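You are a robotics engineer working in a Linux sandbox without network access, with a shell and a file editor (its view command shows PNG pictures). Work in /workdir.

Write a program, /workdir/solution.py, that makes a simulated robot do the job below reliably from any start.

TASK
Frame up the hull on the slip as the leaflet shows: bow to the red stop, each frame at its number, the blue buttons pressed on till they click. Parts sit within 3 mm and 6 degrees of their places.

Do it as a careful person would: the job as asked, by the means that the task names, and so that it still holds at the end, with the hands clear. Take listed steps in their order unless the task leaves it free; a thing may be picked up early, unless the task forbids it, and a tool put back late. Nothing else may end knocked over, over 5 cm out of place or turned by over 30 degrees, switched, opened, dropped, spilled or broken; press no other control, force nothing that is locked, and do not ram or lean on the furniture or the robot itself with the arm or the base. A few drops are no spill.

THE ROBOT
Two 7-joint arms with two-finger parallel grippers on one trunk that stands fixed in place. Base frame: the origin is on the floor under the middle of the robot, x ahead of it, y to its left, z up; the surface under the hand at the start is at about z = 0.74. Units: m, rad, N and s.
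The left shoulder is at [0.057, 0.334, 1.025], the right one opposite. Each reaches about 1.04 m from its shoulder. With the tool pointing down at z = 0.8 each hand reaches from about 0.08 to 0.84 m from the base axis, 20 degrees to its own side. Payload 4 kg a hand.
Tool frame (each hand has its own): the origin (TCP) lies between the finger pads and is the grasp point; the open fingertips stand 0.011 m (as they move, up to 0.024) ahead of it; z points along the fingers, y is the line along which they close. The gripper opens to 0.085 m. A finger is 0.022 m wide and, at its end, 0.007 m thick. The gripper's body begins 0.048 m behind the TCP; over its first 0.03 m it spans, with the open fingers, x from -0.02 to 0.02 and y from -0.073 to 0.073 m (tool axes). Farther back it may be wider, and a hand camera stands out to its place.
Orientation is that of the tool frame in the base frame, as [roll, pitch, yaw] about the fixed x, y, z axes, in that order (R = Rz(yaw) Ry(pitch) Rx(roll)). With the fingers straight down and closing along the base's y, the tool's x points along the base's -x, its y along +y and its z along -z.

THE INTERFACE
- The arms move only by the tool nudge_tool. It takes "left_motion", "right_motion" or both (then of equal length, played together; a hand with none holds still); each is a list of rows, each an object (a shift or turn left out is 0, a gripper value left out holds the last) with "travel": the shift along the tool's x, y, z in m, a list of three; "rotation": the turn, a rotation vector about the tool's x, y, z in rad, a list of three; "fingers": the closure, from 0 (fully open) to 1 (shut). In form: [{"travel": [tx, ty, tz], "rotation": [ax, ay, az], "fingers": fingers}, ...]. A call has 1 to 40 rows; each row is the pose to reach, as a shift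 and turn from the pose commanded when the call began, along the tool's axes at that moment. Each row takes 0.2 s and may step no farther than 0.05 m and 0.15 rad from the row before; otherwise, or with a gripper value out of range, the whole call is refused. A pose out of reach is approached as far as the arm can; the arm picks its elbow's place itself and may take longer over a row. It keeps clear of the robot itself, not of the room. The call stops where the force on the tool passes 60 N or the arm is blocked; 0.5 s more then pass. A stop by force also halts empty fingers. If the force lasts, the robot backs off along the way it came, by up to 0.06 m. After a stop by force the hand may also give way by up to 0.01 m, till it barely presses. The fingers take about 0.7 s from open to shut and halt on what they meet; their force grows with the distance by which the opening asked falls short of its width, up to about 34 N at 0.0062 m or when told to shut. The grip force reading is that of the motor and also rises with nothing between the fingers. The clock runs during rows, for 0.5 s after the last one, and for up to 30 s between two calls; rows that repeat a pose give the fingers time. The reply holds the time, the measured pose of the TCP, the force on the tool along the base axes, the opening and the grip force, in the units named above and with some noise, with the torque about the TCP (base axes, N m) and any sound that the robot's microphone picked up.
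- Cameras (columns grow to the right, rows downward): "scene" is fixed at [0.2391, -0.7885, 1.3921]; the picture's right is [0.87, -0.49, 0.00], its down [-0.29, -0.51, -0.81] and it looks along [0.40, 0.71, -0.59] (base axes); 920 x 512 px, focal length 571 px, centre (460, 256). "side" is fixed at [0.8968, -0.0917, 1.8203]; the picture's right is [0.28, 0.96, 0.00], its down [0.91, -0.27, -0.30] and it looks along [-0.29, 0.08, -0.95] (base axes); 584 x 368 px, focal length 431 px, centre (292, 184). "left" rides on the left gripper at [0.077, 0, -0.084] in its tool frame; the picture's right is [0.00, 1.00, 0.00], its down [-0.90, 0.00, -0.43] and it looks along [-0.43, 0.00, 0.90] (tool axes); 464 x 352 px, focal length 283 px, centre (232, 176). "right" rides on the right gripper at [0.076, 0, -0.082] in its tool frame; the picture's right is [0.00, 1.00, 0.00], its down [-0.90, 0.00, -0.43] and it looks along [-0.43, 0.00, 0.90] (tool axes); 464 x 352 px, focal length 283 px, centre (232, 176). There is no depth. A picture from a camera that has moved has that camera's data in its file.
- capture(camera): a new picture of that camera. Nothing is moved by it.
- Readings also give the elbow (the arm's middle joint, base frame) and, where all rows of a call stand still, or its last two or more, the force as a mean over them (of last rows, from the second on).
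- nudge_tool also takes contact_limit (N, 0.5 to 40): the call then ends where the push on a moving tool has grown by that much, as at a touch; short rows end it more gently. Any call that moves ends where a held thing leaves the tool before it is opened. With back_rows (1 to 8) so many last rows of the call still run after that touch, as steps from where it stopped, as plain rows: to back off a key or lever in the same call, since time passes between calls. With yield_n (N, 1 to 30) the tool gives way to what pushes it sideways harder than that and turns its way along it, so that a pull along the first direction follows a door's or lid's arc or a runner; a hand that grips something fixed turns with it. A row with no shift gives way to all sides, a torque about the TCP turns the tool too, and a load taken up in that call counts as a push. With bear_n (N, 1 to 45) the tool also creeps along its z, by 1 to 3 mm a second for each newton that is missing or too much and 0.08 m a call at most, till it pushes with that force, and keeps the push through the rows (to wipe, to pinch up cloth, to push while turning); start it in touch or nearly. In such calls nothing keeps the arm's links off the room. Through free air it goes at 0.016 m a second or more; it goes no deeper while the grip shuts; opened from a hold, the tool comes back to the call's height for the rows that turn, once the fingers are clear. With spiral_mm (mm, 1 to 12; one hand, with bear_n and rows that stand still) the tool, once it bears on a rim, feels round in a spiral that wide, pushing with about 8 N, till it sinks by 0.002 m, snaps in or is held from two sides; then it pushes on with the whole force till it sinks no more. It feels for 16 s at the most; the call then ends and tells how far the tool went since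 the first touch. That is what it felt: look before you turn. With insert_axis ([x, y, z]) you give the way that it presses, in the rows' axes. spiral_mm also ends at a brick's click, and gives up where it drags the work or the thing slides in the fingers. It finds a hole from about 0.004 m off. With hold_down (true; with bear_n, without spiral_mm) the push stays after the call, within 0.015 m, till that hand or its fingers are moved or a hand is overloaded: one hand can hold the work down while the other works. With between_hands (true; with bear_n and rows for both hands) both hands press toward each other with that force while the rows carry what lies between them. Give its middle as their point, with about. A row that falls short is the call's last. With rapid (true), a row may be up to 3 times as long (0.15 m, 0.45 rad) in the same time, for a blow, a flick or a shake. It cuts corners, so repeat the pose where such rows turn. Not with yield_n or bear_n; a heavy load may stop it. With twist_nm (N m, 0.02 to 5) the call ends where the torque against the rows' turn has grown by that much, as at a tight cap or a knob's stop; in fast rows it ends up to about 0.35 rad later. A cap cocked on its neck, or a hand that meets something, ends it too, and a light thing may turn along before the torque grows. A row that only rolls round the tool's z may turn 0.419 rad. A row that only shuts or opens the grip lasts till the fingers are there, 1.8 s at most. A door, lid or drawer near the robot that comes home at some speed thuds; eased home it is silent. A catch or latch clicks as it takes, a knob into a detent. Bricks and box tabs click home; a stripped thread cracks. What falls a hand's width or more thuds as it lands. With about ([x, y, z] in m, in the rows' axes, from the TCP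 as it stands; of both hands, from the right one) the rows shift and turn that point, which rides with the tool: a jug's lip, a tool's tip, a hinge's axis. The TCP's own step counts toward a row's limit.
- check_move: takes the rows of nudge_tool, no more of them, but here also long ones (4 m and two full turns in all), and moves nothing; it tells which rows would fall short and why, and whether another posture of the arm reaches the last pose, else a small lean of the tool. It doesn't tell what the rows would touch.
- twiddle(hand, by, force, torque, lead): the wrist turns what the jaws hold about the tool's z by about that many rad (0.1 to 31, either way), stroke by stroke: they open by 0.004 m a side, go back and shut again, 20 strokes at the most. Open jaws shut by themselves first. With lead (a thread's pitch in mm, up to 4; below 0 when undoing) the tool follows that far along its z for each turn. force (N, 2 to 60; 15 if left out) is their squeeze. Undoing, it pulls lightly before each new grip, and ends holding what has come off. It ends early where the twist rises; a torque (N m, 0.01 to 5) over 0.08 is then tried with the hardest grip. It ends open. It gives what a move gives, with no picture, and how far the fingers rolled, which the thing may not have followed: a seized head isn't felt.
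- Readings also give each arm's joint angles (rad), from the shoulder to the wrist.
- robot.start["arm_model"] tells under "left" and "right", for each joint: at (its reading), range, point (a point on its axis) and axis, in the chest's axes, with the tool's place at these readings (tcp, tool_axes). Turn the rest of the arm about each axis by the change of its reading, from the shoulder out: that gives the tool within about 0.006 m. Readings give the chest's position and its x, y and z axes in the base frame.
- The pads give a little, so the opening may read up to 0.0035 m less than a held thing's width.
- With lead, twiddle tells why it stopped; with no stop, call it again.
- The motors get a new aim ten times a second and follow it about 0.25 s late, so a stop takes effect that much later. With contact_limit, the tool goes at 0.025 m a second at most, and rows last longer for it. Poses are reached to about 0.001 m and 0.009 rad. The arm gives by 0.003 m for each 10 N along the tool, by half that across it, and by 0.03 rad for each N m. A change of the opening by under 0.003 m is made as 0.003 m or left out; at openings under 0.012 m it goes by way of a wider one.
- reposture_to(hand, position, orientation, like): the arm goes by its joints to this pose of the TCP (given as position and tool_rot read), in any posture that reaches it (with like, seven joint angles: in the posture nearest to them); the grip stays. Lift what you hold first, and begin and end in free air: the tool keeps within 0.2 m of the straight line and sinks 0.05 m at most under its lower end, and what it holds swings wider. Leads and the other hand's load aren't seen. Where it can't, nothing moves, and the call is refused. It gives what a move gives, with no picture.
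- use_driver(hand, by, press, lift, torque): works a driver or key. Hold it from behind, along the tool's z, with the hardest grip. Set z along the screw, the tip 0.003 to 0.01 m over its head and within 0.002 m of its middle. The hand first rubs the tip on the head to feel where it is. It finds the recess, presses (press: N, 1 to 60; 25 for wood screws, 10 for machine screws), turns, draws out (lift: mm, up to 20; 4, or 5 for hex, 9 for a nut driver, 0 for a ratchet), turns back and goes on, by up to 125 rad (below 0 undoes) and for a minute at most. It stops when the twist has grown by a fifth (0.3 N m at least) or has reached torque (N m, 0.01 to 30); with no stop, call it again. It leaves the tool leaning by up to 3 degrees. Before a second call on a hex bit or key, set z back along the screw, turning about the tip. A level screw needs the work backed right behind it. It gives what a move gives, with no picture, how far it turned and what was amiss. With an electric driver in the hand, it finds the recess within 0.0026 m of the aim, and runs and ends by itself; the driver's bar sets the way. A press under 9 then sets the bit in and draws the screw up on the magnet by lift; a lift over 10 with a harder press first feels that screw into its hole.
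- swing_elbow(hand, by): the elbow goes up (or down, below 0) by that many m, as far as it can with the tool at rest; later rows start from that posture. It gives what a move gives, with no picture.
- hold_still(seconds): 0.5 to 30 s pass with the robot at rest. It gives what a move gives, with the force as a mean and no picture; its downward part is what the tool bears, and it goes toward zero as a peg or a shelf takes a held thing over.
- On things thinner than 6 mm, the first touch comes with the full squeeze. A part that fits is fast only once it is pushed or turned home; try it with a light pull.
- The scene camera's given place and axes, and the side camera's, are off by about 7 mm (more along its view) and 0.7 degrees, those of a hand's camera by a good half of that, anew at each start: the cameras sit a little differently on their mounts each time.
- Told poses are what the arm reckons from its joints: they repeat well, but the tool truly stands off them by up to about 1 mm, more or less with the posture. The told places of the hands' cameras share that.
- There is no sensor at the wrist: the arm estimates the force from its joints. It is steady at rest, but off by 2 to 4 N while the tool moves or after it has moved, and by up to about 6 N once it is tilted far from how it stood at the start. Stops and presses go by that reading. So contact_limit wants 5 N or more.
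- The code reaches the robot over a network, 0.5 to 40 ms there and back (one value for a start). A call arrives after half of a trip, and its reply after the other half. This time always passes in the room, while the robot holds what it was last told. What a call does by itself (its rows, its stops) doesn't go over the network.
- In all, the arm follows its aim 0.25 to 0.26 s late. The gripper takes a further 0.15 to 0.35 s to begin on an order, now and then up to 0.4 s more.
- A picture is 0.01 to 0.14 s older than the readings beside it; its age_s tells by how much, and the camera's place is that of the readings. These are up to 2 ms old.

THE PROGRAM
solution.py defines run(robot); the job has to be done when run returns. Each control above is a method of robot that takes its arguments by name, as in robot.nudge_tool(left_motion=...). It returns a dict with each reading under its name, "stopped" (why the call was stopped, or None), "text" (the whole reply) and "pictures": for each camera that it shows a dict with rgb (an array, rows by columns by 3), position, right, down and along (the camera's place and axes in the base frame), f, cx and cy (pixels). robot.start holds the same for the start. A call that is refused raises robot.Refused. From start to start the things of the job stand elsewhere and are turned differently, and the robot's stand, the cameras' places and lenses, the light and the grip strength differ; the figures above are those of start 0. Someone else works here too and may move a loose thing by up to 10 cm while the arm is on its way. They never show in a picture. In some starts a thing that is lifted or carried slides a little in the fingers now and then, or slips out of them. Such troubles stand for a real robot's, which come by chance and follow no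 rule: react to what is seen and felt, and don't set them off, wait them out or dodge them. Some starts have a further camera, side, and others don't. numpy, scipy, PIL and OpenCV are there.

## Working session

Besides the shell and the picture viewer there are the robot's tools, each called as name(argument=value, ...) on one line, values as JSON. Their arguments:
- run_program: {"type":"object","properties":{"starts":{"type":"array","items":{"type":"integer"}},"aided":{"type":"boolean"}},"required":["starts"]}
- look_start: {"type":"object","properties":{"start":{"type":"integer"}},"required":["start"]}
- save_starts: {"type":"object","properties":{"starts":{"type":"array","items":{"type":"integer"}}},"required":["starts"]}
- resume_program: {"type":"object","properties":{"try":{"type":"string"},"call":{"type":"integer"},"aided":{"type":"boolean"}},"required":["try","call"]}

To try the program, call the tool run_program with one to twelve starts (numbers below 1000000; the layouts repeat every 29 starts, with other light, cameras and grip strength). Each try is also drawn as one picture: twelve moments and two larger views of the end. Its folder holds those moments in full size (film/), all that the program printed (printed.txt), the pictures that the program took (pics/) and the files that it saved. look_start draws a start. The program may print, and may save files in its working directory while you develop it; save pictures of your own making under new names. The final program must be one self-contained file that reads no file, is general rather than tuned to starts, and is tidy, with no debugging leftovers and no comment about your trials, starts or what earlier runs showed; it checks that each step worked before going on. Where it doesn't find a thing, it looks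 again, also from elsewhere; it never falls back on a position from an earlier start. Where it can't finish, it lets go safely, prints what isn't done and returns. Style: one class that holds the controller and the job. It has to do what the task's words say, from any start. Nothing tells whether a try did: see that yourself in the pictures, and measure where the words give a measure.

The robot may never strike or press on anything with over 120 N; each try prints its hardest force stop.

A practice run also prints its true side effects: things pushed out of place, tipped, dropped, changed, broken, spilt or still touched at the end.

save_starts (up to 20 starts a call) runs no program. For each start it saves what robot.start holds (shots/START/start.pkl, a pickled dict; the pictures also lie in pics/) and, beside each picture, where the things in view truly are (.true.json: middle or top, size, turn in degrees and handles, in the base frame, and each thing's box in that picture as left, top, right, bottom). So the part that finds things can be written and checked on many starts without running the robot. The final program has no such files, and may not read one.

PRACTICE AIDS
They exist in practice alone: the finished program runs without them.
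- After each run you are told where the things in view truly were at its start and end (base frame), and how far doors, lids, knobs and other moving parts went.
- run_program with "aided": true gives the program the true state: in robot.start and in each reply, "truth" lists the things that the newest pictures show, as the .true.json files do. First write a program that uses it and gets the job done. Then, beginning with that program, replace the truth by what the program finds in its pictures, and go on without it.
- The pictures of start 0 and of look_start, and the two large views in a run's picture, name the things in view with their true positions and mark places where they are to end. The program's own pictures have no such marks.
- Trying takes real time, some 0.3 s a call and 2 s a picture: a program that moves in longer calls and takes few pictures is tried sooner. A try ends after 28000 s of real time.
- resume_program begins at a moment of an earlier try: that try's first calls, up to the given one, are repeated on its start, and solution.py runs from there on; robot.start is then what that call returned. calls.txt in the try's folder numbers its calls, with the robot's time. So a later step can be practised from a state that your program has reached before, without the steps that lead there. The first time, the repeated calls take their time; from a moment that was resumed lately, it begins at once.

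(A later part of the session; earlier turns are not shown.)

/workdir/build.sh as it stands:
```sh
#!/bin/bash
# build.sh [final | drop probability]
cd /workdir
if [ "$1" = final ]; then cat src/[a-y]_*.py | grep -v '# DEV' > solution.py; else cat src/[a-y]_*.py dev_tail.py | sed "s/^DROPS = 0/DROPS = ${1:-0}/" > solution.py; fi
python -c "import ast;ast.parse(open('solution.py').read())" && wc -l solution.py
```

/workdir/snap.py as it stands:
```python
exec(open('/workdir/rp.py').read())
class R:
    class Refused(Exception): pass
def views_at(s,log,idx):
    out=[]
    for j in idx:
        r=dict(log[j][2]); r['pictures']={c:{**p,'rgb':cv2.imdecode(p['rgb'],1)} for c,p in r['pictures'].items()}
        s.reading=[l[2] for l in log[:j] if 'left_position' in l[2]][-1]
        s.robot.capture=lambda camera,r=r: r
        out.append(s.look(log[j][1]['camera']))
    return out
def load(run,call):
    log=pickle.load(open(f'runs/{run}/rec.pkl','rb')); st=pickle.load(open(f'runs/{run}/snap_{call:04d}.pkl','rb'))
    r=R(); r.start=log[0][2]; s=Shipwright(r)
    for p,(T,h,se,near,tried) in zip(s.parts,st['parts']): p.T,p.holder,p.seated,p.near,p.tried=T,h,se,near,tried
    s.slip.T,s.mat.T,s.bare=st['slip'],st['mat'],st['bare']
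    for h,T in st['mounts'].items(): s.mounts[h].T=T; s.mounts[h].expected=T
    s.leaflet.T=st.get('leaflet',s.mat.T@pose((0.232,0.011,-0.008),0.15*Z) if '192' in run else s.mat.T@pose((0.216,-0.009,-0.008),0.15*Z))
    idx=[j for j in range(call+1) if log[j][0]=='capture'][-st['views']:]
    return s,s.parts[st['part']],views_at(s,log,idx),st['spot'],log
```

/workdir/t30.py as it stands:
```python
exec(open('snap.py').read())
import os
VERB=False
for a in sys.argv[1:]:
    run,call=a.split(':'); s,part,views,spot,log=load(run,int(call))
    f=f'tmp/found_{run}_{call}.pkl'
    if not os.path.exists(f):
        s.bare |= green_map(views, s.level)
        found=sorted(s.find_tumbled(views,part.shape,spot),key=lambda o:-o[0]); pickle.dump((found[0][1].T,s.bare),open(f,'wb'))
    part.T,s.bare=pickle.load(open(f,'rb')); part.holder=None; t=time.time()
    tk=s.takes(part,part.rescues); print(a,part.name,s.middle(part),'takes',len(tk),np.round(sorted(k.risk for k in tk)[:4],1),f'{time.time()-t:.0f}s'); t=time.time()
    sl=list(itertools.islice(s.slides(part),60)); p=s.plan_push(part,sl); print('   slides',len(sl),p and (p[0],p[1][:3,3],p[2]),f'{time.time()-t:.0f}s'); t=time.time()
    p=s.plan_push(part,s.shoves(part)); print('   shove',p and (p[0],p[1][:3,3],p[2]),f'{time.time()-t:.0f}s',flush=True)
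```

```bash
cd /workdir && ./build.sh final && python lint.py && awk 'length>120' solution.py | head; sed -n 1,640p solution.py
```

```text
2293 solution.py
unused function run
unused global run
missing attributes set()
"""Frames up a model hull on its slip: keel, eight frames, two stringers, two decks, two buttons.

Every part is known by its shape. The shapes are fitted to the edges in the hand cameras'
pictures before a part is taken, while it is held and after it is let go.

Lengths are in metres, but outlines are written in millimetres. A pose is a 4 x 4 matrix.
The hull's axes: x to the bow, z up, the origin on the slip's board at station 5.
"""
import itertools
from functools import lru_cache
from types import SimpleNamespace as Record

import cv2
import numpy as np
from scipy.ndimage import gaussian_filter1d, maximum_filter
from scipy.spatial.transform import Rotation

MM = 0.001
DEG = np.pi / 180
X, Y, Z = np.eye(3)
HANDS = ("left", "right")
OPEN = 0.085


# ---------------------------------------------------------------- poses

def pose(at=(0, 0, 0), turn=(0, 0, 0)):
    """The pose with this origin and this rotation vector."""
    result = np.eye(4)
    result[:3, :3] = cv2.Rodrigues(np.array(turn, float))[0]
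    result[:3, 3] = at
    return result


def pose_from_axes(at, x, y, z):
    left, _, right = np.linalg.svd(np.column_stack([x, y, z]))
    result = pose(at)
    result[:3, :3] = left @ right
    return result


def inverse(T):
    result = np.eye(4)
    result[:3, :3] = T[:3, :3].T
    result[:3, 3] = -T[:3, :3].T @ T[:3, 3]
    return result


def apply(T, points):
    return np.asarray(points) @ T[:3, :3].T + T[:3, 3]


def turn_of(T):
    return Rotation.from_matrix(T[:3, :3]).as_rotvec()


def turned(by, about):
    """The pose that turns things by this rotation vector about that point."""
    return pose(about, by) @ pose(-np.asarray(about))


def offset(start, end):
    """Shift and rotation vector from one pose to another, in the first one's axes."""
    step = inverse(start) @ end
    return np.r_[step[:3, 3], turn_of(step)]


def raised(T, height):
    return pose(height * Z) @ T


def levelled(T):
    """The rotation vector of the nearest pose that has one of its axes upright."""
    steepest = T[:3, np.abs(T[2, :3]).argmax()]
    axis = np.cross(steepest, Z) * np.sign(steepest[2])
    return turn_of(pose(turn=unit(axis) * np.arcsin(np.linalg.norm(axis))) @ T)


def heading(vector):
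    return np.arctan2(vector[1], vector[0])


def unit(vectors):
    return vectors / (np.linalg.norm(vectors, axis=-1, keepdims=True) + 1e-12)


# ---------------------------------------------------------------- shapes

STATIONS = [-152 + 38 * k for k in range(8)]
PEGS = [-133, -19, 19, 133]
FRAME_WIDTHS = [72, 84, 92, 100, 96, 88, 78, 62]
STOP = np.array([133, 0, 8]) * MM
NOTCH = 24
KEEL_TOP = 62
FRAME_HEIGHT = 50
STRINGER_HEIGHT = 16
PLY = 4
BOARD = 20
MAT_THICKNESS = 8
MAT_HALF = np.array([150, 430])
PAGE = pose(turn=-60 * DEG * Y)
PAGE_SIZE = np.array([300, 420])
HATCH_TOP = 19
STAND_HEIGHT = 12.5
BUTTON_RADIUS = 8.3
BUTTON_HEIGHT = 15
WOOD, BLUE, RED, ANY = range(4)
COLOURS = {"ply": WOOD, "oak": WOOD, "blue": BLUE, "red": RED}
SHADES = {"white": 1, "black": -1}
PLANES = {"xy": np.eye(4), "xz": pose(turn=90 * DEG * X), "yz": pose(turn=np.ones(3) * 120 * DEG / 3 ** 0.5)}


def prism(outline, low, high, plane="xy", stuff=None, round_=False):
    """An outline drawn out from low to high. One of no height is a print; one of no stuff shows no edges."""
    outline = np.array(outline, float) * MM
    after = np.roll(outline, -1, axis=0)
    if np.sum(outline[:, 0] * after[:, 1] - outline[:, 1] * after[:, 0]) < 0:
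        outline = outline[::-1]
    corners = np.array([[*corner, level * MM] for level in (low, high) for corner in outline])
    return Record(outline=outline, low=low * MM, high=high * MM, axes=PLANES[plane], stuff=stuff,
                  round=round_, corners=apply(PLANES[plane], corners))


def rectangle(x0, x1, y0, y1):
    return [(x0, y0), (x1, y0), (x1, y1), (x0, y1)]


def circle(x, y, radius, corners=20):
    angles = np.linspace(0, 2 * np.pi, corners, endpoint=False)
    return np.c_[x + radius * np.cos(angles), y + radius * np.sin(angles)]


def mirrored(half, axis):
    """A whole outline from its half; the coordinate with that index changes sign."""
    other = np.array(half, float)[::-1]
    other[:, axis] *= -1
    return np.vstack([half, other])


def slot(at, mouth, bottom, width, flare=1.5):
    """A slot with a flared mouth, for an outline that runs toward greater x."""
    neck = mouth + np.sign(bottom - mouth) * 3
    half = [(-width / 2 - flare, mouth), (-width / 2, neck), (-width / 2, bottom)]
    return list(mirrored(half, 0) + (at, 0))


def prism_edges(solid, spacing):
    """For each edge: points on it, its tangent, the normals of its two faces, and whether it shows only as a rim."""
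    start = np.c_[solid.outline, np.zeros(len(solid.outline))]
    along = np.roll(start, -1, axis=0) - start
    outward = unit(np.cross(along, Z))
    edges = []
    for i in range(len(start)):
        if solid.high == solid.low:
            edges.append((start[i] + solid.high * Z, along[i], (np.sign(solid.high + 1e-9) * Z, outward[i]), False))
            continue
        edges += [(start[i] + solid.low * Z, along[i], (-Z, outward[i]), False),
                  (start[i] + solid.high * Z, along[i], (Z, outward[i]), False),
                  (start[i] + solid.low * Z, (solid.high - solid.low) * Z, (outward[i - 1], outward[i]),
                   outward[i - 1] @ outward[i] > 0.8)]
    turn = solid.axes[:3, :3].T
    for begin, span, normals, rim_only in edges:
        count = max(1, int(np.linalg.norm(span) / spacing))
        if np.linalg.norm(span) > 1.9 * MM or solid.round:
            points = begin + np.outer((np.arange(count) + 0.5) / count, span)
            yield points @ turn, unit(span) @ turn, np.array(normals) @ turn, rim_only


def make_shape(solids, prints=(), spacing=2.5 * MM, twins=()):
    """A body of prisms with prints on it, and points along all that shows as an edge.
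    Twins are the turns about its middle that leave it as it was."""
    edges = [(*edge, solid.stuff, COLOURS.get(solid.stuff, ANY), SHADES[solid.stuff] if solid.high == solid.low else 0)
             for solid in (*solids, *prints) if solid.stuff for edge in prism_edges(solid, spacing)]
    counts = [len(edge[0]) for edge in edges]
    corners = np.vstack([solid.corners for solid in solids])
    wire = np.vstack([corners, *(edge[0] for solid in solids for edge in prism_edges(solid, 4 * MM))])
    shape = Record(solids=solids, corners=corners, wire=wire, middle=(corners.min(0) + corners.max(0)) / 2,
                   points=np.vstack([edge[0] for edge in edges]), edge=np.repeat(np.arange(len(edges)), counts))
    shape.radius = np.linalg.norm(corners - shape.middle, axis=1).max()
    shape.emphasis = np.ones(len(shape.points))
    shape.twins = [turned(turn, shape.middle) for turn in (0 * Z, *twins)]
    shape.tangents, shape.normals, shape.rim_only, shape.stuff, shape.colour, shape.shade = (
        np.repeat(np.array([edge[column] for edge in edges]), counts, axis=0) for column in range(1, 7))
    return shape


def slip_shape():
    board = prism(rectangle(-190, 190, -44.8, 44.8), -BOARD + 4, 0, stuff="navy")
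    rails = [prism(rectangle(-163, 121, side * 3.3, side * 9.5), 0, 10, stuff="oak") for side in (-1, 1)]
    ends = [prism(rectangle(-176.4, -163, -9, 9), 0, 10, stuff="oak"),
            prism(rectangle(121, 144.5, -12, 12), 0, 8.2, stuff="red")]
    lines = [prism(rectangle(x - 1, x + 1, -43.5, -11), 0, 0, stuff="white") for x in STATIONS]
    shape = make_shape([board, *rails, *ends], lines, spacing=4 * MM)
    shape.emphasis[(np.abs(shape.tangents[:, 1]) > 0.5) & (shape.shade == 0) | (shape.colour == RED)] = 2.5
    return shape


def keel_shape():
    marks = {x: slot(x, KEEL_TOP, KEEL_TOP - 25, 4.6) for x in STATIONS}
    marks.update({x: list(mirrored([(-3, KEEL_TOP), (-3, 71), (-1.4, 75)], 0) + (x, 0)) for x in PEGS})
    top = [corner for x in sorted(marks) for corner in marks[x]]
    outline = [(-162, 0), (-162, KEEL_TOP), *top, (178, KEEL_TOP), (153, 27.5), (120, 10.5), (120, 0)]
    return make_shape([prism(outline, -PLY / 2, PLY / 2, "xz", "ply")])


def frame_shape(number):
    half = FRAME_WIDTHS[number - 1] / 2
    notch = slot(NOTCH, FRAME_HEIGHT, FRAME_HEIGHT - STRINGER_HEIGHT, 5.2) if 1 < number < 8 else []
    bilge = {6: 16, 7: 20, 8: 24}.get(number, 14)
    side = half * np.array([1, 1, 0.86, 0.555, 0.24])
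    side = zip(side, (FRAME_HEIGHT, 44, bilge, 4 + (bilge - 14) * 0.6, 0))
    outline = mirrored([*notch, *side, *slot(0, 0, 25, 4.7)[:2:-1]], 0)
    labels = [prism(circle(0, 38, 11), level, level, "xz", "white", True) for level in (-PLY / 2, PLY / 2)]
    shape = make_shape([prism(outline, -PLY / 2, PLY / 2, "xz", "ply")], labels, twins=[np.pi * Z])
    shape.emphasis[(np.abs(shape.points[:, 0]) > 0.8 * half * MM) & (np.abs(shape.tangents[:, 0]) < 0.5)] = 3
    return shape


def stringer_shape():
    bar = prism(rectangle(-128, 128, 0, STRINGER_HEIGHT), -PLY / 2, PLY / 2, "xz", "oak")
    return make_shape([bar], twins=np.pi * np.eye(3))


def deck_shape(half_outline, hatch, holes):
    """A deck, about the middle of its hatch."""
    plate = prism(mirrored(half_outline, 1), 0, PLY, stuff="ply")
    block = prism(rectangle(-hatch / 2, hatch / 2, -14, 14), PLY, HATCH_TOP, stuff="oak")
    rings = [prism(circle(x, 0, 3.3, 12), PLY, PLY, stuff="black", round_=True) for x in holes]
    return make_shape([plate, block], rings)


def button_shape():
    body = prism(circle(0, 0, BUTTON_RADIUS, 24), 0, BUTTON_HEIGHT, stuff="blue", round_=True)
    return make_shape([body], twins=[angle * DEG * Z for angle in range(30, 360, 30)])


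PAD = mirrored([(11, -37.5), (11, -6), (10.2, -3), (8, -0.8), (5, 0)], 0)


def fingertip(gap):
    """How far the fingertips stand ahead of the TCP: they swing forward as they close."""
    return (np.sqrt(57.15 ** 2 - (gap / MM / 2 - 4.9) ** 2) - 33.0) * MM


@lru_cache(maxsize=64)
def gripper_shape(gap):
    """Pads, fingers, links and body, in the tool's axes. Its plain edges are the pads' sharp ones."""
    inner, tip = gap / MM / 2, fingertip(gap) / MM
    pad = PAD + (0, tip)
    elbow = np.array([(62, -66), (67, -79), (68, -90)])
    elbow = [np.interp(inner, (2, 25, 42.5), column) for column in elbow.T]
    solids = []
    for side in (-1, 1):
        def layer(outline, start, end, stuff=None):
            return prism(outline, *sorted((side * (inner + start), side * (inner + end))), "xz", stuff)
        links = [(inner + 1, tip - 39), (inner + 13, tip - 39), (inner + 28, tip - 45), elbow, (6, -90)]
        solids += [layer(pad, 0, 1.6, "black"), layer(pad, 1.6, 7, "grey"),
                   layer(rectangle(-7.5, 7.5, tip - 40, tip - 6), 7, 13),
                   prism(np.array(links) * (side, 1), -14, 14, "yz")]
    shape = make_shape([*solids, prism(rectangle(-40, 40, -150, -48), -20, 20, "yz")])
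    x, y, z = shape.points.T / MM
    shape.plain = np.where(shape.stuff == "grey", x > 10.5, (np.abs(y) < inner + 0.1) & (x < 5) & (z > tip - 37))
    return shape


def wrist_shape():
    """The hand's camera, the wrist and the housing on it, in the tool's axes."""
    return make_shape([prism(rectangle(20, 104, -24, 24), -115, -68, stuff="grey"),
                       prism(circle(0, 0, 50, 8), -360, -110), prism(rectangle(0, 95, -50, 50), -220, -160)])


WRIST = wrist_shape()
LEAFLET = make_shape([prism([(-10, 0), (146, 272), (170, 272), (180, 0)], -222, 222, "xz", "white")], spacing=0.1)
WALL = make_shape([prism(rectangle(-400, 400, 690, 900), 0, 600, stuff="grey")], spacing=0.1)
MAT = make_shape([prism(rectangle(*np.outer(MAT_HALF, (-1, 1)).flat), -MAT_THICKNESS, 0, stuff="green")],
                 spacing=6 * MM)
SLIP = slip_shape()
KEEL = keel_shape()
FRAMES = [frame_shape(number) for number in range(1, 9)]
STRINGER = stringer_shape()
AFT_DECK = deck_shape([(-80.5, 36), (-33, 43), (5, 47), (43, 51), (80.5, 49)], 40, (-52, 62))
FORE_DECK = deck_shape([(-83.5, 49), (-46, 45), (-8, 40), (30, 32), (66, 18.5), (91.5, 3)], 26, (-65, 49))
BUTTON = button_shape()


def inside(outline, points):
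    start, end = outline, np.roll(outline, -1, axis=0)
    x, y = points[:, :1], points[:, 1:2]
    slope = (end[:, 0] - start[:, 0]) / (end[:, 1] - start[:, 1] + 1e-15)
    crossed = ((start[:, 1] > y) != (end[:, 1] > y)) & (x < start[:, 0] + (y - start[:, 1]) * slope)
    return crossed.sum(1) % 2 == 1


def blocked(shape, T, starts, ends):
    """Which of the straight ways from starts to ends pass through the shape at that pose."""
    hit = np.zeros(len(starts), bool)
    ways = np.broadcast_to(ends - starts, starts.shape)
    to_middle = apply(T, shape.middle) - starts
    nearest = np.clip((to_middle * ways).sum(1) / ((ways ** 2).sum(1) + 1e-15), 0, 1)
    close = np.flatnonzero(np.linalg.norm(to_middle - nearest[:, None] * ways, axis=1) < shape.radius)
    for solid in shape.solids if len(close) else ():
        local = inverse(T @ solid.axes)
        begin, way = apply(local, starts[close]), ways[close] @ local[:3, :3].T
        way[np.abs(way) < 1e-12] = 1e-12
        low, high = np.r_[solid.outline.min(0), solid.low], np.r_[solid.outline.max(0), solid.high]
        bounds = np.array([(low - begin) / way, (high - begin) / way])
        enter, leave = np.maximum(bounds.min(0).max(1), 0), np.minimum(bounds.max(0).min(1), 1)
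        within = enter < leave
        if not within.any():
            continue
        a = (begin + enter[:, None] * way)[within, :2]
        span = ((leave - enter)[:, None] * way)[within, None, :2]
        side = np.roll(solid.outline, -1, axis=0) - solid.outline
        gap = solid.outline - a[:, None]
        area = span[..., 0] * side[:, 1] - span[..., 1] * side[:, 0] + 1e-18
        s = (gap[..., 0] * side[:, 1] - gap[..., 1] * side[:, 0]) / area
        t = (gap[..., 0] * span[..., 1] - gap[..., 1] * span[..., 0]) / area
        crosses = ((s > 0) & (s < 1) & (t > 0) & (t < 1)).any(1)
        hit[close[within]] |= crosses | inside(solid.outline, a + span[:, 0] / 2)
    return hit


def within(shape, points, margin):
    """Which of the points, in the shape's axes, lie in it or within the margin of it."""
    found = np.zeros(len(points), bool)
    near = np.flatnonzero((np.abs(points - shape.middle) < shape.corners.max(0) - shape.middle + margin).all(1))
    for solid in shape.solids if len(near) else ():
        local = points[near] @ solid.axes[:3, :3]
        low, high = np.r_[solid.outline.min(0), solid.low], np.r_[solid.outline.max(0), solid.high]
        boxed = ((local > low - margin) & (local < high + margin)).all(1)
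        if boxed.any():
            sides, off = np.roll(solid.outline, -1, axis=0) - solid.outline, local[boxed, None, :2] - solid.outline
            along = np.clip((off * sides).sum(2) / ((sides ** 2).sum(1) + 1e-15), 0, 1)
            distance = np.linalg.norm(off - along[..., None] * sides, axis=2).min(1)
            found[near[boxed]] |= inside(solid.outline, local[boxed]) | (distance < margin)
< truncated lines 340-348 >
...gin).any():
                return True
    return False


def wire_of(bodies):
    return np.vstack([apply(T, shape.wire) for shape, T in bodies])


def lowest(bodies):
    return min(apply(T, shape.corners)[:, 2].min() for shape, T in bodies)


def hand_bodies(tool, gap):
    return [(gripper_shape(round(gap * 5, 3) / 5), tool), (WRIST, tool)]

# ---------------------------------------------------------------- fitting shapes to pictures

def loosen(node, shift, turn):
    """Makes a node's pose T an unknown, with how far it may be off along (mm) and about (degrees) its own axes."""
    node.expected = node.T.copy()
    node.spread = np.r_[np.broadcast_to(shift, 3) * MM, np.broadcast_to(turn, 3) * DEG]
    return node


def back(link):
    """A link of a chain, taken the other way."""
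    return inverse(link) if isinstance(link, np.ndarray) else Record(reverse=link)


def link_pose(link):
    if isinstance(link, np.ndarray):
        return link
    return inverse(link.reverse.T) if hasattr(link, "reverse") else link.T


def chain_pose(chain):
    result = np.eye(4)
    for link in chain:
        result = result @ link_pose(link)
    return result


def sighting(view, shape, chain, covers=(), keep=None):
    """A shape in a picture. The chain's links lead from the camera to the shape; covers are
    pairs of a shape and its chain that may hide it; keep picks among its edge points."""
    return Record(view=view, shape=shape, chain=chain, covers=covers, keep=keep, support=0.0, evidence=0.0)


def project(view, points):
    return view.centre + view.f * points[..., :2] / np.maximum(points[..., 2:], 0.01)


def sample(image, pixels):
    flat = np.asarray(pixels, np.float32).reshape(-1, 2)
    block = np.resize(flat, (len(flat) // 256 + 1, 256, 2))
    values = cv2.remap(image, block, None, cv2.INTER_LINEAR, borderMode=cv2.BORDER_REPLICATE)
    return values.reshape(-1, *image.shape[2:])[:len(flat)].reshape(pixels.shape[:-1] + image.shape[2:])


def visible_edges(seen):
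    """The indices of the edge points that the camera sees."""
    shape, view, T = seen.shape, seen.view, chain_pose(seen.chain)
    points = apply(T, shape.points)
    normals = shape.normals @ T[:3, :3].T
    facing = np.einsum("ij,ikj->ik", -unit(points), normals) > 0
    pixels = project(view, points)
    printed = shape.shade != 0
    good = np.where(printed, facing[:, 0], np.where(shape.rim_only, facing[:, 0] != facing[:, 1], facing.any(1)))
    good &= (points[:, 2] > 0.03) & (pixels > 3).all(1) & (pixels < view.size - 4).all(1)
    good &= np.linalg.norm(np.cross(unit(points), shape.tangents @ T[:3, :3].T), axis=1) > 0.2
    if seen.keep is not None:
        good &= seen.keep
    index = np.flatnonzero(good)
    lifted = points + 0.3 * MM * np.where(printed[:, None], normals[:, 0], normals.sum(1))
    for cover, chain in ((shape, seen.chain), *seen.covers):
        index = index[~blocked(cover, chain_pose(chain), lifted[index], np.zeros(3))]
    return index


def edge_geometry(seen, index, unknowns):
    """Pixels and normals of edge points, and how far they go along the normals with each unknown."""
    T = chain_pose(seen.chain)
    points, tangents = apply(T, seen.shape.points[index]), seen.shape.tangents[index] @ T[:3, :3].T
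    depth = points[:, 2:]
    along = unit(tangents[:, :2] - points[:, :2] * tangents[:, 2:] / depth)
    across = np.c_[along[:, 1], -along[:, 0]]
    pull = seen.view.f / depth * np.c_[across, -(across * points[:, :2]).sum(1) / depth[:, 0]]
    jacobian = np.zeros((len(index), 6 * len(unknowns)))
    before = np.eye(4)
    for link in seen.chain:
        after = before @ link_pose(link)
        node, frame, sign = (link.reverse, before, -1) if hasattr(link, "reverse") else (link, after, 1)
        for k, candidate in enumerate(unknowns):
            if candidate is node:
                local = pull @ frame[:3, :3]
                jacobian[:, 6 * k:6 * k + 6] += sign * np.c_[local, np.cross(apply(inverse(frame), points), local)]
        before = after
    return project(seen.view, points), across, pull, jacobian


STEP = 0.5


def edge_profiles(seen, unknowns, reach):
    """Across each visible edge point: how much each place within reach (pixels) looks like that edge."""
    index = visible_edges(seen)
    if len(index) == 0:
        return None
    shape, view = seen.shape, seen.view
    pixels, across, pull, jacobian = edge_geometry(seen, index, unknowns)
    steps = np.arange(-reach - 2, reach + 2 + STEP / 2, STEP)
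    line = pixels[:, None] + steps[:, None] * across[:, None]
    along = across[:, None, ::-1] * (1, -1)
    colours = sum(sample(view.colour, line + k * along) for k in (-1, 0, 1)) / 3
    change = gaussian_filter1d(colours, 1.3, axis=1, order=1) / STEP
    slope = np.linalg.norm(change, axis=2)
    strength = slope / (slope + view.contrast)
    peak = (slope > np.roll(slope, 1, 1)) & (slope >= np.roll(slope, -1, 1))
    curve = np.roll(slope, 1, 1) + np.roll(slope, -1, 1) - 2 * slope
    places = steps + STEP * np.clip((np.roll(slope, 1, 1) - np.roll(slope, -1, 1)) / (2 * curve - 1e-9), -0.5, 0.5)
    peak[:, :3] = peak[:, -3:] = False
    normals = shape.normals[index] @ chain_pose(seen.chain)[:3, :3].T
    shade = shape.shade[index, None]
    inward = -np.sign((pull * np.where(shade, normals[:, 1], normals.sum(1))).sum(1))[:, None]
    within = np.maximum(*(sample(view.stuff, line + depth * (inward * across)[:, None]) for depth in (1.3, 2.7)))
    within = within[np.arange(len(index)), :, shape.colour[index]]
    match = np.where(peak & (shade * inward * change[..., 0] >= 0), strength * (0.1 + 0.9 * within), 0)
    crowd = np.bincount(shape.edge[index])[shape.edge[index]]
    weight = shape.emphasis[index] / (1 + crowd / 12) * (1 - 0.9 * sample(view.claimed, pixels))
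    return Record(seen=seen, index=index, jacobian=jacobian, places=places, match=match, weight=weight,
                  filled=within[:, len(steps) // 2])


def prior_terms(unknowns):
    spread = np.concatenate([node.spread for node in unknowns])
    return np.concatenate([offset(node.expected, node.T) for node in unknowns]), spread


def nudge_unknowns(unknowns, step):
    for k, node in enumerate(unknowns):
        node.T = node.T @ pose(step[6 * k:6 * k + 3], step[6 * k + 3:6 * k + 6])


def stacked_profiles(sightings, unknowns, reach):
    found = [p for p in (edge_profiles(seen, unknowns, reach) for seen in sightings) if p]
    if not found:
        return None
    return Record(each=found, **{name: np.concatenate([getattr(p, name) for p in found])
                                 for name in ("jacobian", "places", "match", "filled", "weight")})


def search(sightings, unknowns, reach):
    """Moves the unknowns, within their spread, to where most edges find a match."""
    edges = stacked_profiles(sightings, unknowns, reach)
    if edges is None:
        return
    random = np.random.default_rng(0)
    rows = random.permutation(len(edges.weight))[:500]
    jacobian, match, weight = edges.jacobian[rows], edges.match[rows], edges.weight[rows]
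    off, spread = prior_terms(unknowns)
    steps = -off + 1.3 * spread * random.normal(size=(3000, len(spread)))
    steps[0] = 0
    for blur in np.geomspace(max(reach / 5, 1.0), 0.7, 5):
        soft = np.zeros_like(match)
        for k in range(-int(2.5 * blur / STEP), int(2.5 * blur / STEP) + 1):
            soft = np.maximum(soft, np.roll(match, k, 1) * np.exp(-0.5 * (k * STEP / blur) ** 2))
        soft[:, [0, -1]] = 0
        columns = np.clip(np.rint(steps @ jacobian.T / STEP).astype(int) + match.shape[1] // 2, 0, match.shape[1] - 1)
        score = soft[np.arange(len(rows)), columns] @ weight / weight.sum()
        score -= 0.002 * (((off + steps) / spread) ** 2).sum(1)
        best = steps[np.argsort(-score)[:40]]
        scatter = np.linalg.inv(jacobian.T @ jacobian / len(rows) / (0.6 * blur) ** 2 + np.diag(9 / spread ** 2))
        jitter = random.normal(size=(1600, len(spread))) @ np.linalg.cholesky(scatter).T
        steps = np.vstack([best, np.repeat(best, 40, 0) + jitter])
    nudge_unknowns(unknowns, best[0])


def refine(sightings, unknowns, widths=(1.5, 1.0, 0.7, 0.6)):
    """Robust least squares on the nearest matches. Returns the share of edges that agree among those
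    that fix the first unknown's place in its weakest direction: a mere line leaves one direction open."""
    for width in widths:
        edges = stacked_profiles(sightings, unknowns, 4)
        if edges is None:
            return 0.0
        off, spread = prior_terms(unknowns)
        step, rows = np.zeros(len(spread)), np.arange(len(edges.weight))
        for _ in range(4):
            miss = edges.places - (edges.jacobian @ step)[:, None]
            closeness = edges.match * np.exp(-0.5 * (miss / width) ** 2)
            nearest = closeness.argmax(1)
            weight = edges.weight * closeness[rows, nearest] / 0.3 ** 2
            information = edges.jacobian.T @ (weight[:, None] * edges.jacobian) + np.diag(spread ** -2.0)
            pull = edges.jacobian.T @ (weight * edges.places[rows, nearest]) - off / spread ** 2
            step = np.linalg.solve(information, pull)
        nudge_unknowns(unknowns, step)
    agree = (edges.match * np.exp(-0.5 * miss ** 2)).max(1) - 0.5 * (1 - edges.filled)
    first = 0
    for one in edges.each:
        part = slice(first, first + len(one.index))
        one.agree, one.miss, first = agree[part], miss[rows, nearest][part], part.stop
        one.seen.support, one.seen.evidence = one.agree @ one.weight, one.weight.sum()
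    shifts = edges.jacobian[:, :3]
    whole, agreed = (shifts.T @ (weight[:, None] * shifts) for weight in (edges.weight, edges.weight * agree))
    return np.linalg.eigvals(np.linalg.solve(whole + 1e-4 * np.trace(whole) * np.eye(3), agreed)).real.min()


def support(sightings):
    """The share of these sightings' edges that agreed at the last fit; too few edges count for less."""
    return sum(seen.support for seen in sightings) / max(sum(seen.evidence for seen in sightings), 12)


def ramp(values, low, high):
    return np.clip((values - low) / (high - low), 0, 1)


def make_view(picture):
    """A picture, with how much each pixel looks like wood, blue or red plastic, and the green mat."""
    rgb = np.asarray(picture["rgb"], np.float32)
    logs = np.log(cv2.GaussianBlur(rgb, (0, 0), 0.5) + 8)
    red, blue = logs[..., 0] - logs[..., 1], logs[..., 2] - logs[..., 1]
    dark = 0.8 * ramp(-logs[..., 1], -np.log(72), -np.log(52))
    wood = ramp(red - blue + 0.1 * ramp(rgb[..., 0], 235, 255), 0.08, 0.22) * ramp(red, -0.25, -0.1)
    plastic = ramp(blue - red, 0.18, 0.32) * ramp(blue, 0.05, 0.15)
    stuff = [np.maximum(wood, dark * ramp(red, -0.22, -0.08)),
             np.maximum(plastic, dark * ramp(blue - red, -0.55, -0.3)),
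             ramp(red + blue, 0.1, 0.3), np.ones_like(red)]
    return Record(rgb=rgb, colour=cv2.cvtColor(rgb, cv2.COLOR_RGB2YCrCb) * np.float32([1, 1.5, 1.5]), blue=plastic,
                  stuff=np.dstack(stuff), mat=ramp(-red, 0.1, 0.2) * ramp(-blue, 0.03, 0.1), contrast=5.0,
                  claimed=np.zeros_like(red), hidden=np.zeros(red.shape, np.uint8),
                  size=np.array(rgb.shape[1::-1]), f=picture["f"],
                  centre=np.array([picture["cx"], picture["cy"]]) - 0.5,
                  told=pose_from_axes(picture["position"], picture["right"], picture["down"], picture["along"]))

# ---------------------------------------------------------------- finding shapes in pictures

CELL = 2 * MM
SECTORS = 16


def edge_pixels(view):
    """The picture's edge pixels, with their normals and strengths."""
    smooth = cv2.GaussianBlur(view.colour, (0, 0), 0.7)
    dx, dy = (cv2.Sobel(smooth, cv2.CV_32F, *order) for order in ((1, 0), (0, 1)))
    rows, columns = np.nonzero(cv2.Canny(dx.astype(np.int16), dy.astype(np.int16), 16, 32, L2gradient=True))
    xx, xy, yy = (cv2.GaussianBlur(term.sum(2), (0, 0), 1.0)[rows, columns] for term in (dx * dx, dx * dy, dy * dy))
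    angle = np.arctan2(2 * xy, xx - yy) / 2
    slope = np.sqrt((dx ** 2 + dy ** 2).sum(2))[rows, columns] / 8
    return np.c_[columns, rows].astype(float), np.c_[np.cos(angle), np.sin(angle)], slope / (slope + view.contrast)


def on_level(view, pixels, level):
    """Where the rays of these pixels meet the level plane at that height."""
    camera = inverse(chain_pose(view.chain))
    rays = np.c_[(pixels - view.centre) / view.f, np.ones(len(pixels))] @ camera[:3, :3].T
    return camera[:2, 3] + rays[:, :2] * (level - camera[2, 3]) / np.minimum(rays[:, 2:], -1e-6)


def claim(view, known):
    """Marks the edges of known things in the view, so that they count little for anything else."""
    view.claimed = np.zeros_like(view.claimed)
    for seen in known:
        pixels, across, _, _ = edge_geometry(seen, visible_edges(seen), [])
        along = across[:, ::-1] * (3, -3)
        strokes = np.rint(np.stack([pixels - along, pixels + along], 1)).astype(np.int32)
        cv2.polylines(view.claimed, strokes, False, 1, 2)


def unexplained(view):
    """The edge pixels that are neither on the hand nor claimed, both ways round."""
    pixels, normals, strength = edge_pixels(view)
    free = (view.claimed + view.hidden)[pixels[:, 1].astype(int), pixels[:, 0].astype(int)] == 0
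    return np.tile(pixels[free], (2, 1)), np.vstack([normals[free], -normals[free]]), np.tile(strength[free], 2)


def edge_maps(views, edges, colour, level, corner, size):
    """Over a grid at that level, for each outward direction: the views' mean evidence of a rim of that colour."""
    total, count = np.zeros((SECTORS, *size), np.float32), np.zeros(size, np.float32)
    cells = np.stack([*np.indices(size), np.zeros(size)], -1) * CELL + (*corner, level)
    for view, (pixels, normals, strength) in zip(views, edges):
        inner, outer = (sample(view.stuff, pixels + side * normals)[:, colour] for side in (-1.5, 1.5))
        value = strength * inner * (1 - 0.35 * outer * (colour != ANY))
        place = on_level(view, pixels, level)
        along = on_level(view, pixels + normals[:, ::-1] * (1, -1), level) - place
        sector = (heading(along.T) - np.pi / 2) * SECTORS / (2 * np.pi)
        cell = np.rint((place - corner) / CELL).astype(int)
        good = (value > 0.1) & (cell >= 0).all(1) & (cell < size).all(1)
        maps = np.zeros_like(total)
        for nearest in (np.floor(sector[good]), np.ceil(sector[good])):
            np.maximum.at(maps, (nearest.astype(int) % SECTORS, *cell[good].T), value[good])
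        total += [np.maximum(layer, 0.75 * cv2.dilate(layer, None)) for layer in maps]
        seen_at = project(view, apply(chain_pose(view.chain), cells)).astype(np.float32)
        count += cv2.remap(1 - view.hidden, seen_at, None, cv2.INTER_NEAREST)
    return (250 * total / np.maximum(count, np.maximum(total.max(0), 1))).astype(np.uint16)


def rim_points(shape, rest):
```

```bash
cd /workdir && OMP_NUM_THREADS=1 timeout 500 python t30.py 025_start707:514 2>&1 | tail; tail -30 runs/025_start707/printed.txt | cut -c1-160
```

```text
025_start707:514 frame 7 [ 0.542 -0.215  0.75 ] takes 8 [0. 0. 0. 0.] 2s
   slides 13 ('right', array([ 0.6  , -0.182,  0.772]), array([-0.031, -0.018,  0.   ])) 0s
   shove ('right', array([ 0.489, -0.199,  0.772]), array([ 0.04 , -0.023,  0.   ])) 0s
[410]   found frame 8 0.82 [ 0.375 -0.177  0.75 ] [-0.  1.  0.]
[410] TEST frame 8 0.062 [-0.   -0.94  0.34] [ 0. 16. 44.]
[410] ===== frame 8 right cost 2.2 995.5
[419] close look frame 8 0.77 (0.77 0.66) [ 0.4  0.5 -0.4 -3.3  3.9 -0.8]
[419] identify 1:-0.24 2:-0.24 3:-0.26 4:-0.26 5:-0.26 6:-0.24 7:-0.13 8:0.77
[422] close look frame 8 0.74 (0.74 0.63) [-0.   0.3  0.   6.3 -0.6  5.1]
[425] pinched 0.0621 [-1.1, 1.5, 5.0] [-0.3 -0.4 -1.9  6.2  1.3  4.7]
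[429] in hand frame 8 0.70 [-0.4 -0.3 -0.4 -4.7  5.8 -5.2] 1
[434] in hand frame 8 0.64 0.35 [ -0.1  -1.1   0.8  -7.1   2.  -27.2] 1
[439] pinched 0.0045 [-0.3, -0.9, 1.4] [-0.1  0.4 -0.3  7.2  3.3 -2.1]
[442] TEST ok
[468] tumbled [0.82 0.78 0.28 0.27 0.26 0.25 0.22 0.21 0.2  0.19 0.13 0.07]
[468]   found frame 8 0.82 [ 0.376 -0.161  0.75 ] [-0.  1. -0.]
[468] TEST plain False
[468] ===== frame 7 left cost 0.4 1146.8
[479] close look frame 7 0.63 (0.63 0.61) [-0.9  1.1 -0.8  8.8 10.2  9.1]
[479] identify 1:0.42 2:-0.04 3:-0.17 4:-0.06 5:-0.18 6:-0.12 7:0.63 8:0.28
[482] close look frame 7 0.60 (0.60 0.52) [-0.3 -0.4 -0.2 -5.6  3.5 -2.7]
[487] pinched 0.004 [1.4, 0.1, -0.1] [ 0.1 -0.3  0.4  5.2  1.   0.9]
[492] nudge_tool stopped in row 6 (left hand): the force on the tool changed by as much as was asked; the commanded pose now lies on the row's line, as far alon
[514] tumbled [0.84 0.84 0.8  0.8  0.24 0.18 0.12 0.09 0.08 0.05 0.05 0.05]
[514]   found frame 7 0.84 [ 0.542 -0.215  0.75 ] [0. 1. 0.]
[514] TEST plain True
Traceback (most recent call last):
  File "solution.py", line 2440, in run
    note('TEST plain', flat); s.take(part, min(takes, key=lambda t: t.cost))
                                           ~~~^^^^^^^^^^^^^^^^^^^^^^^^^^^^^
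ValueError: min() iterable argument is empty

                                                                                                                                                                
```

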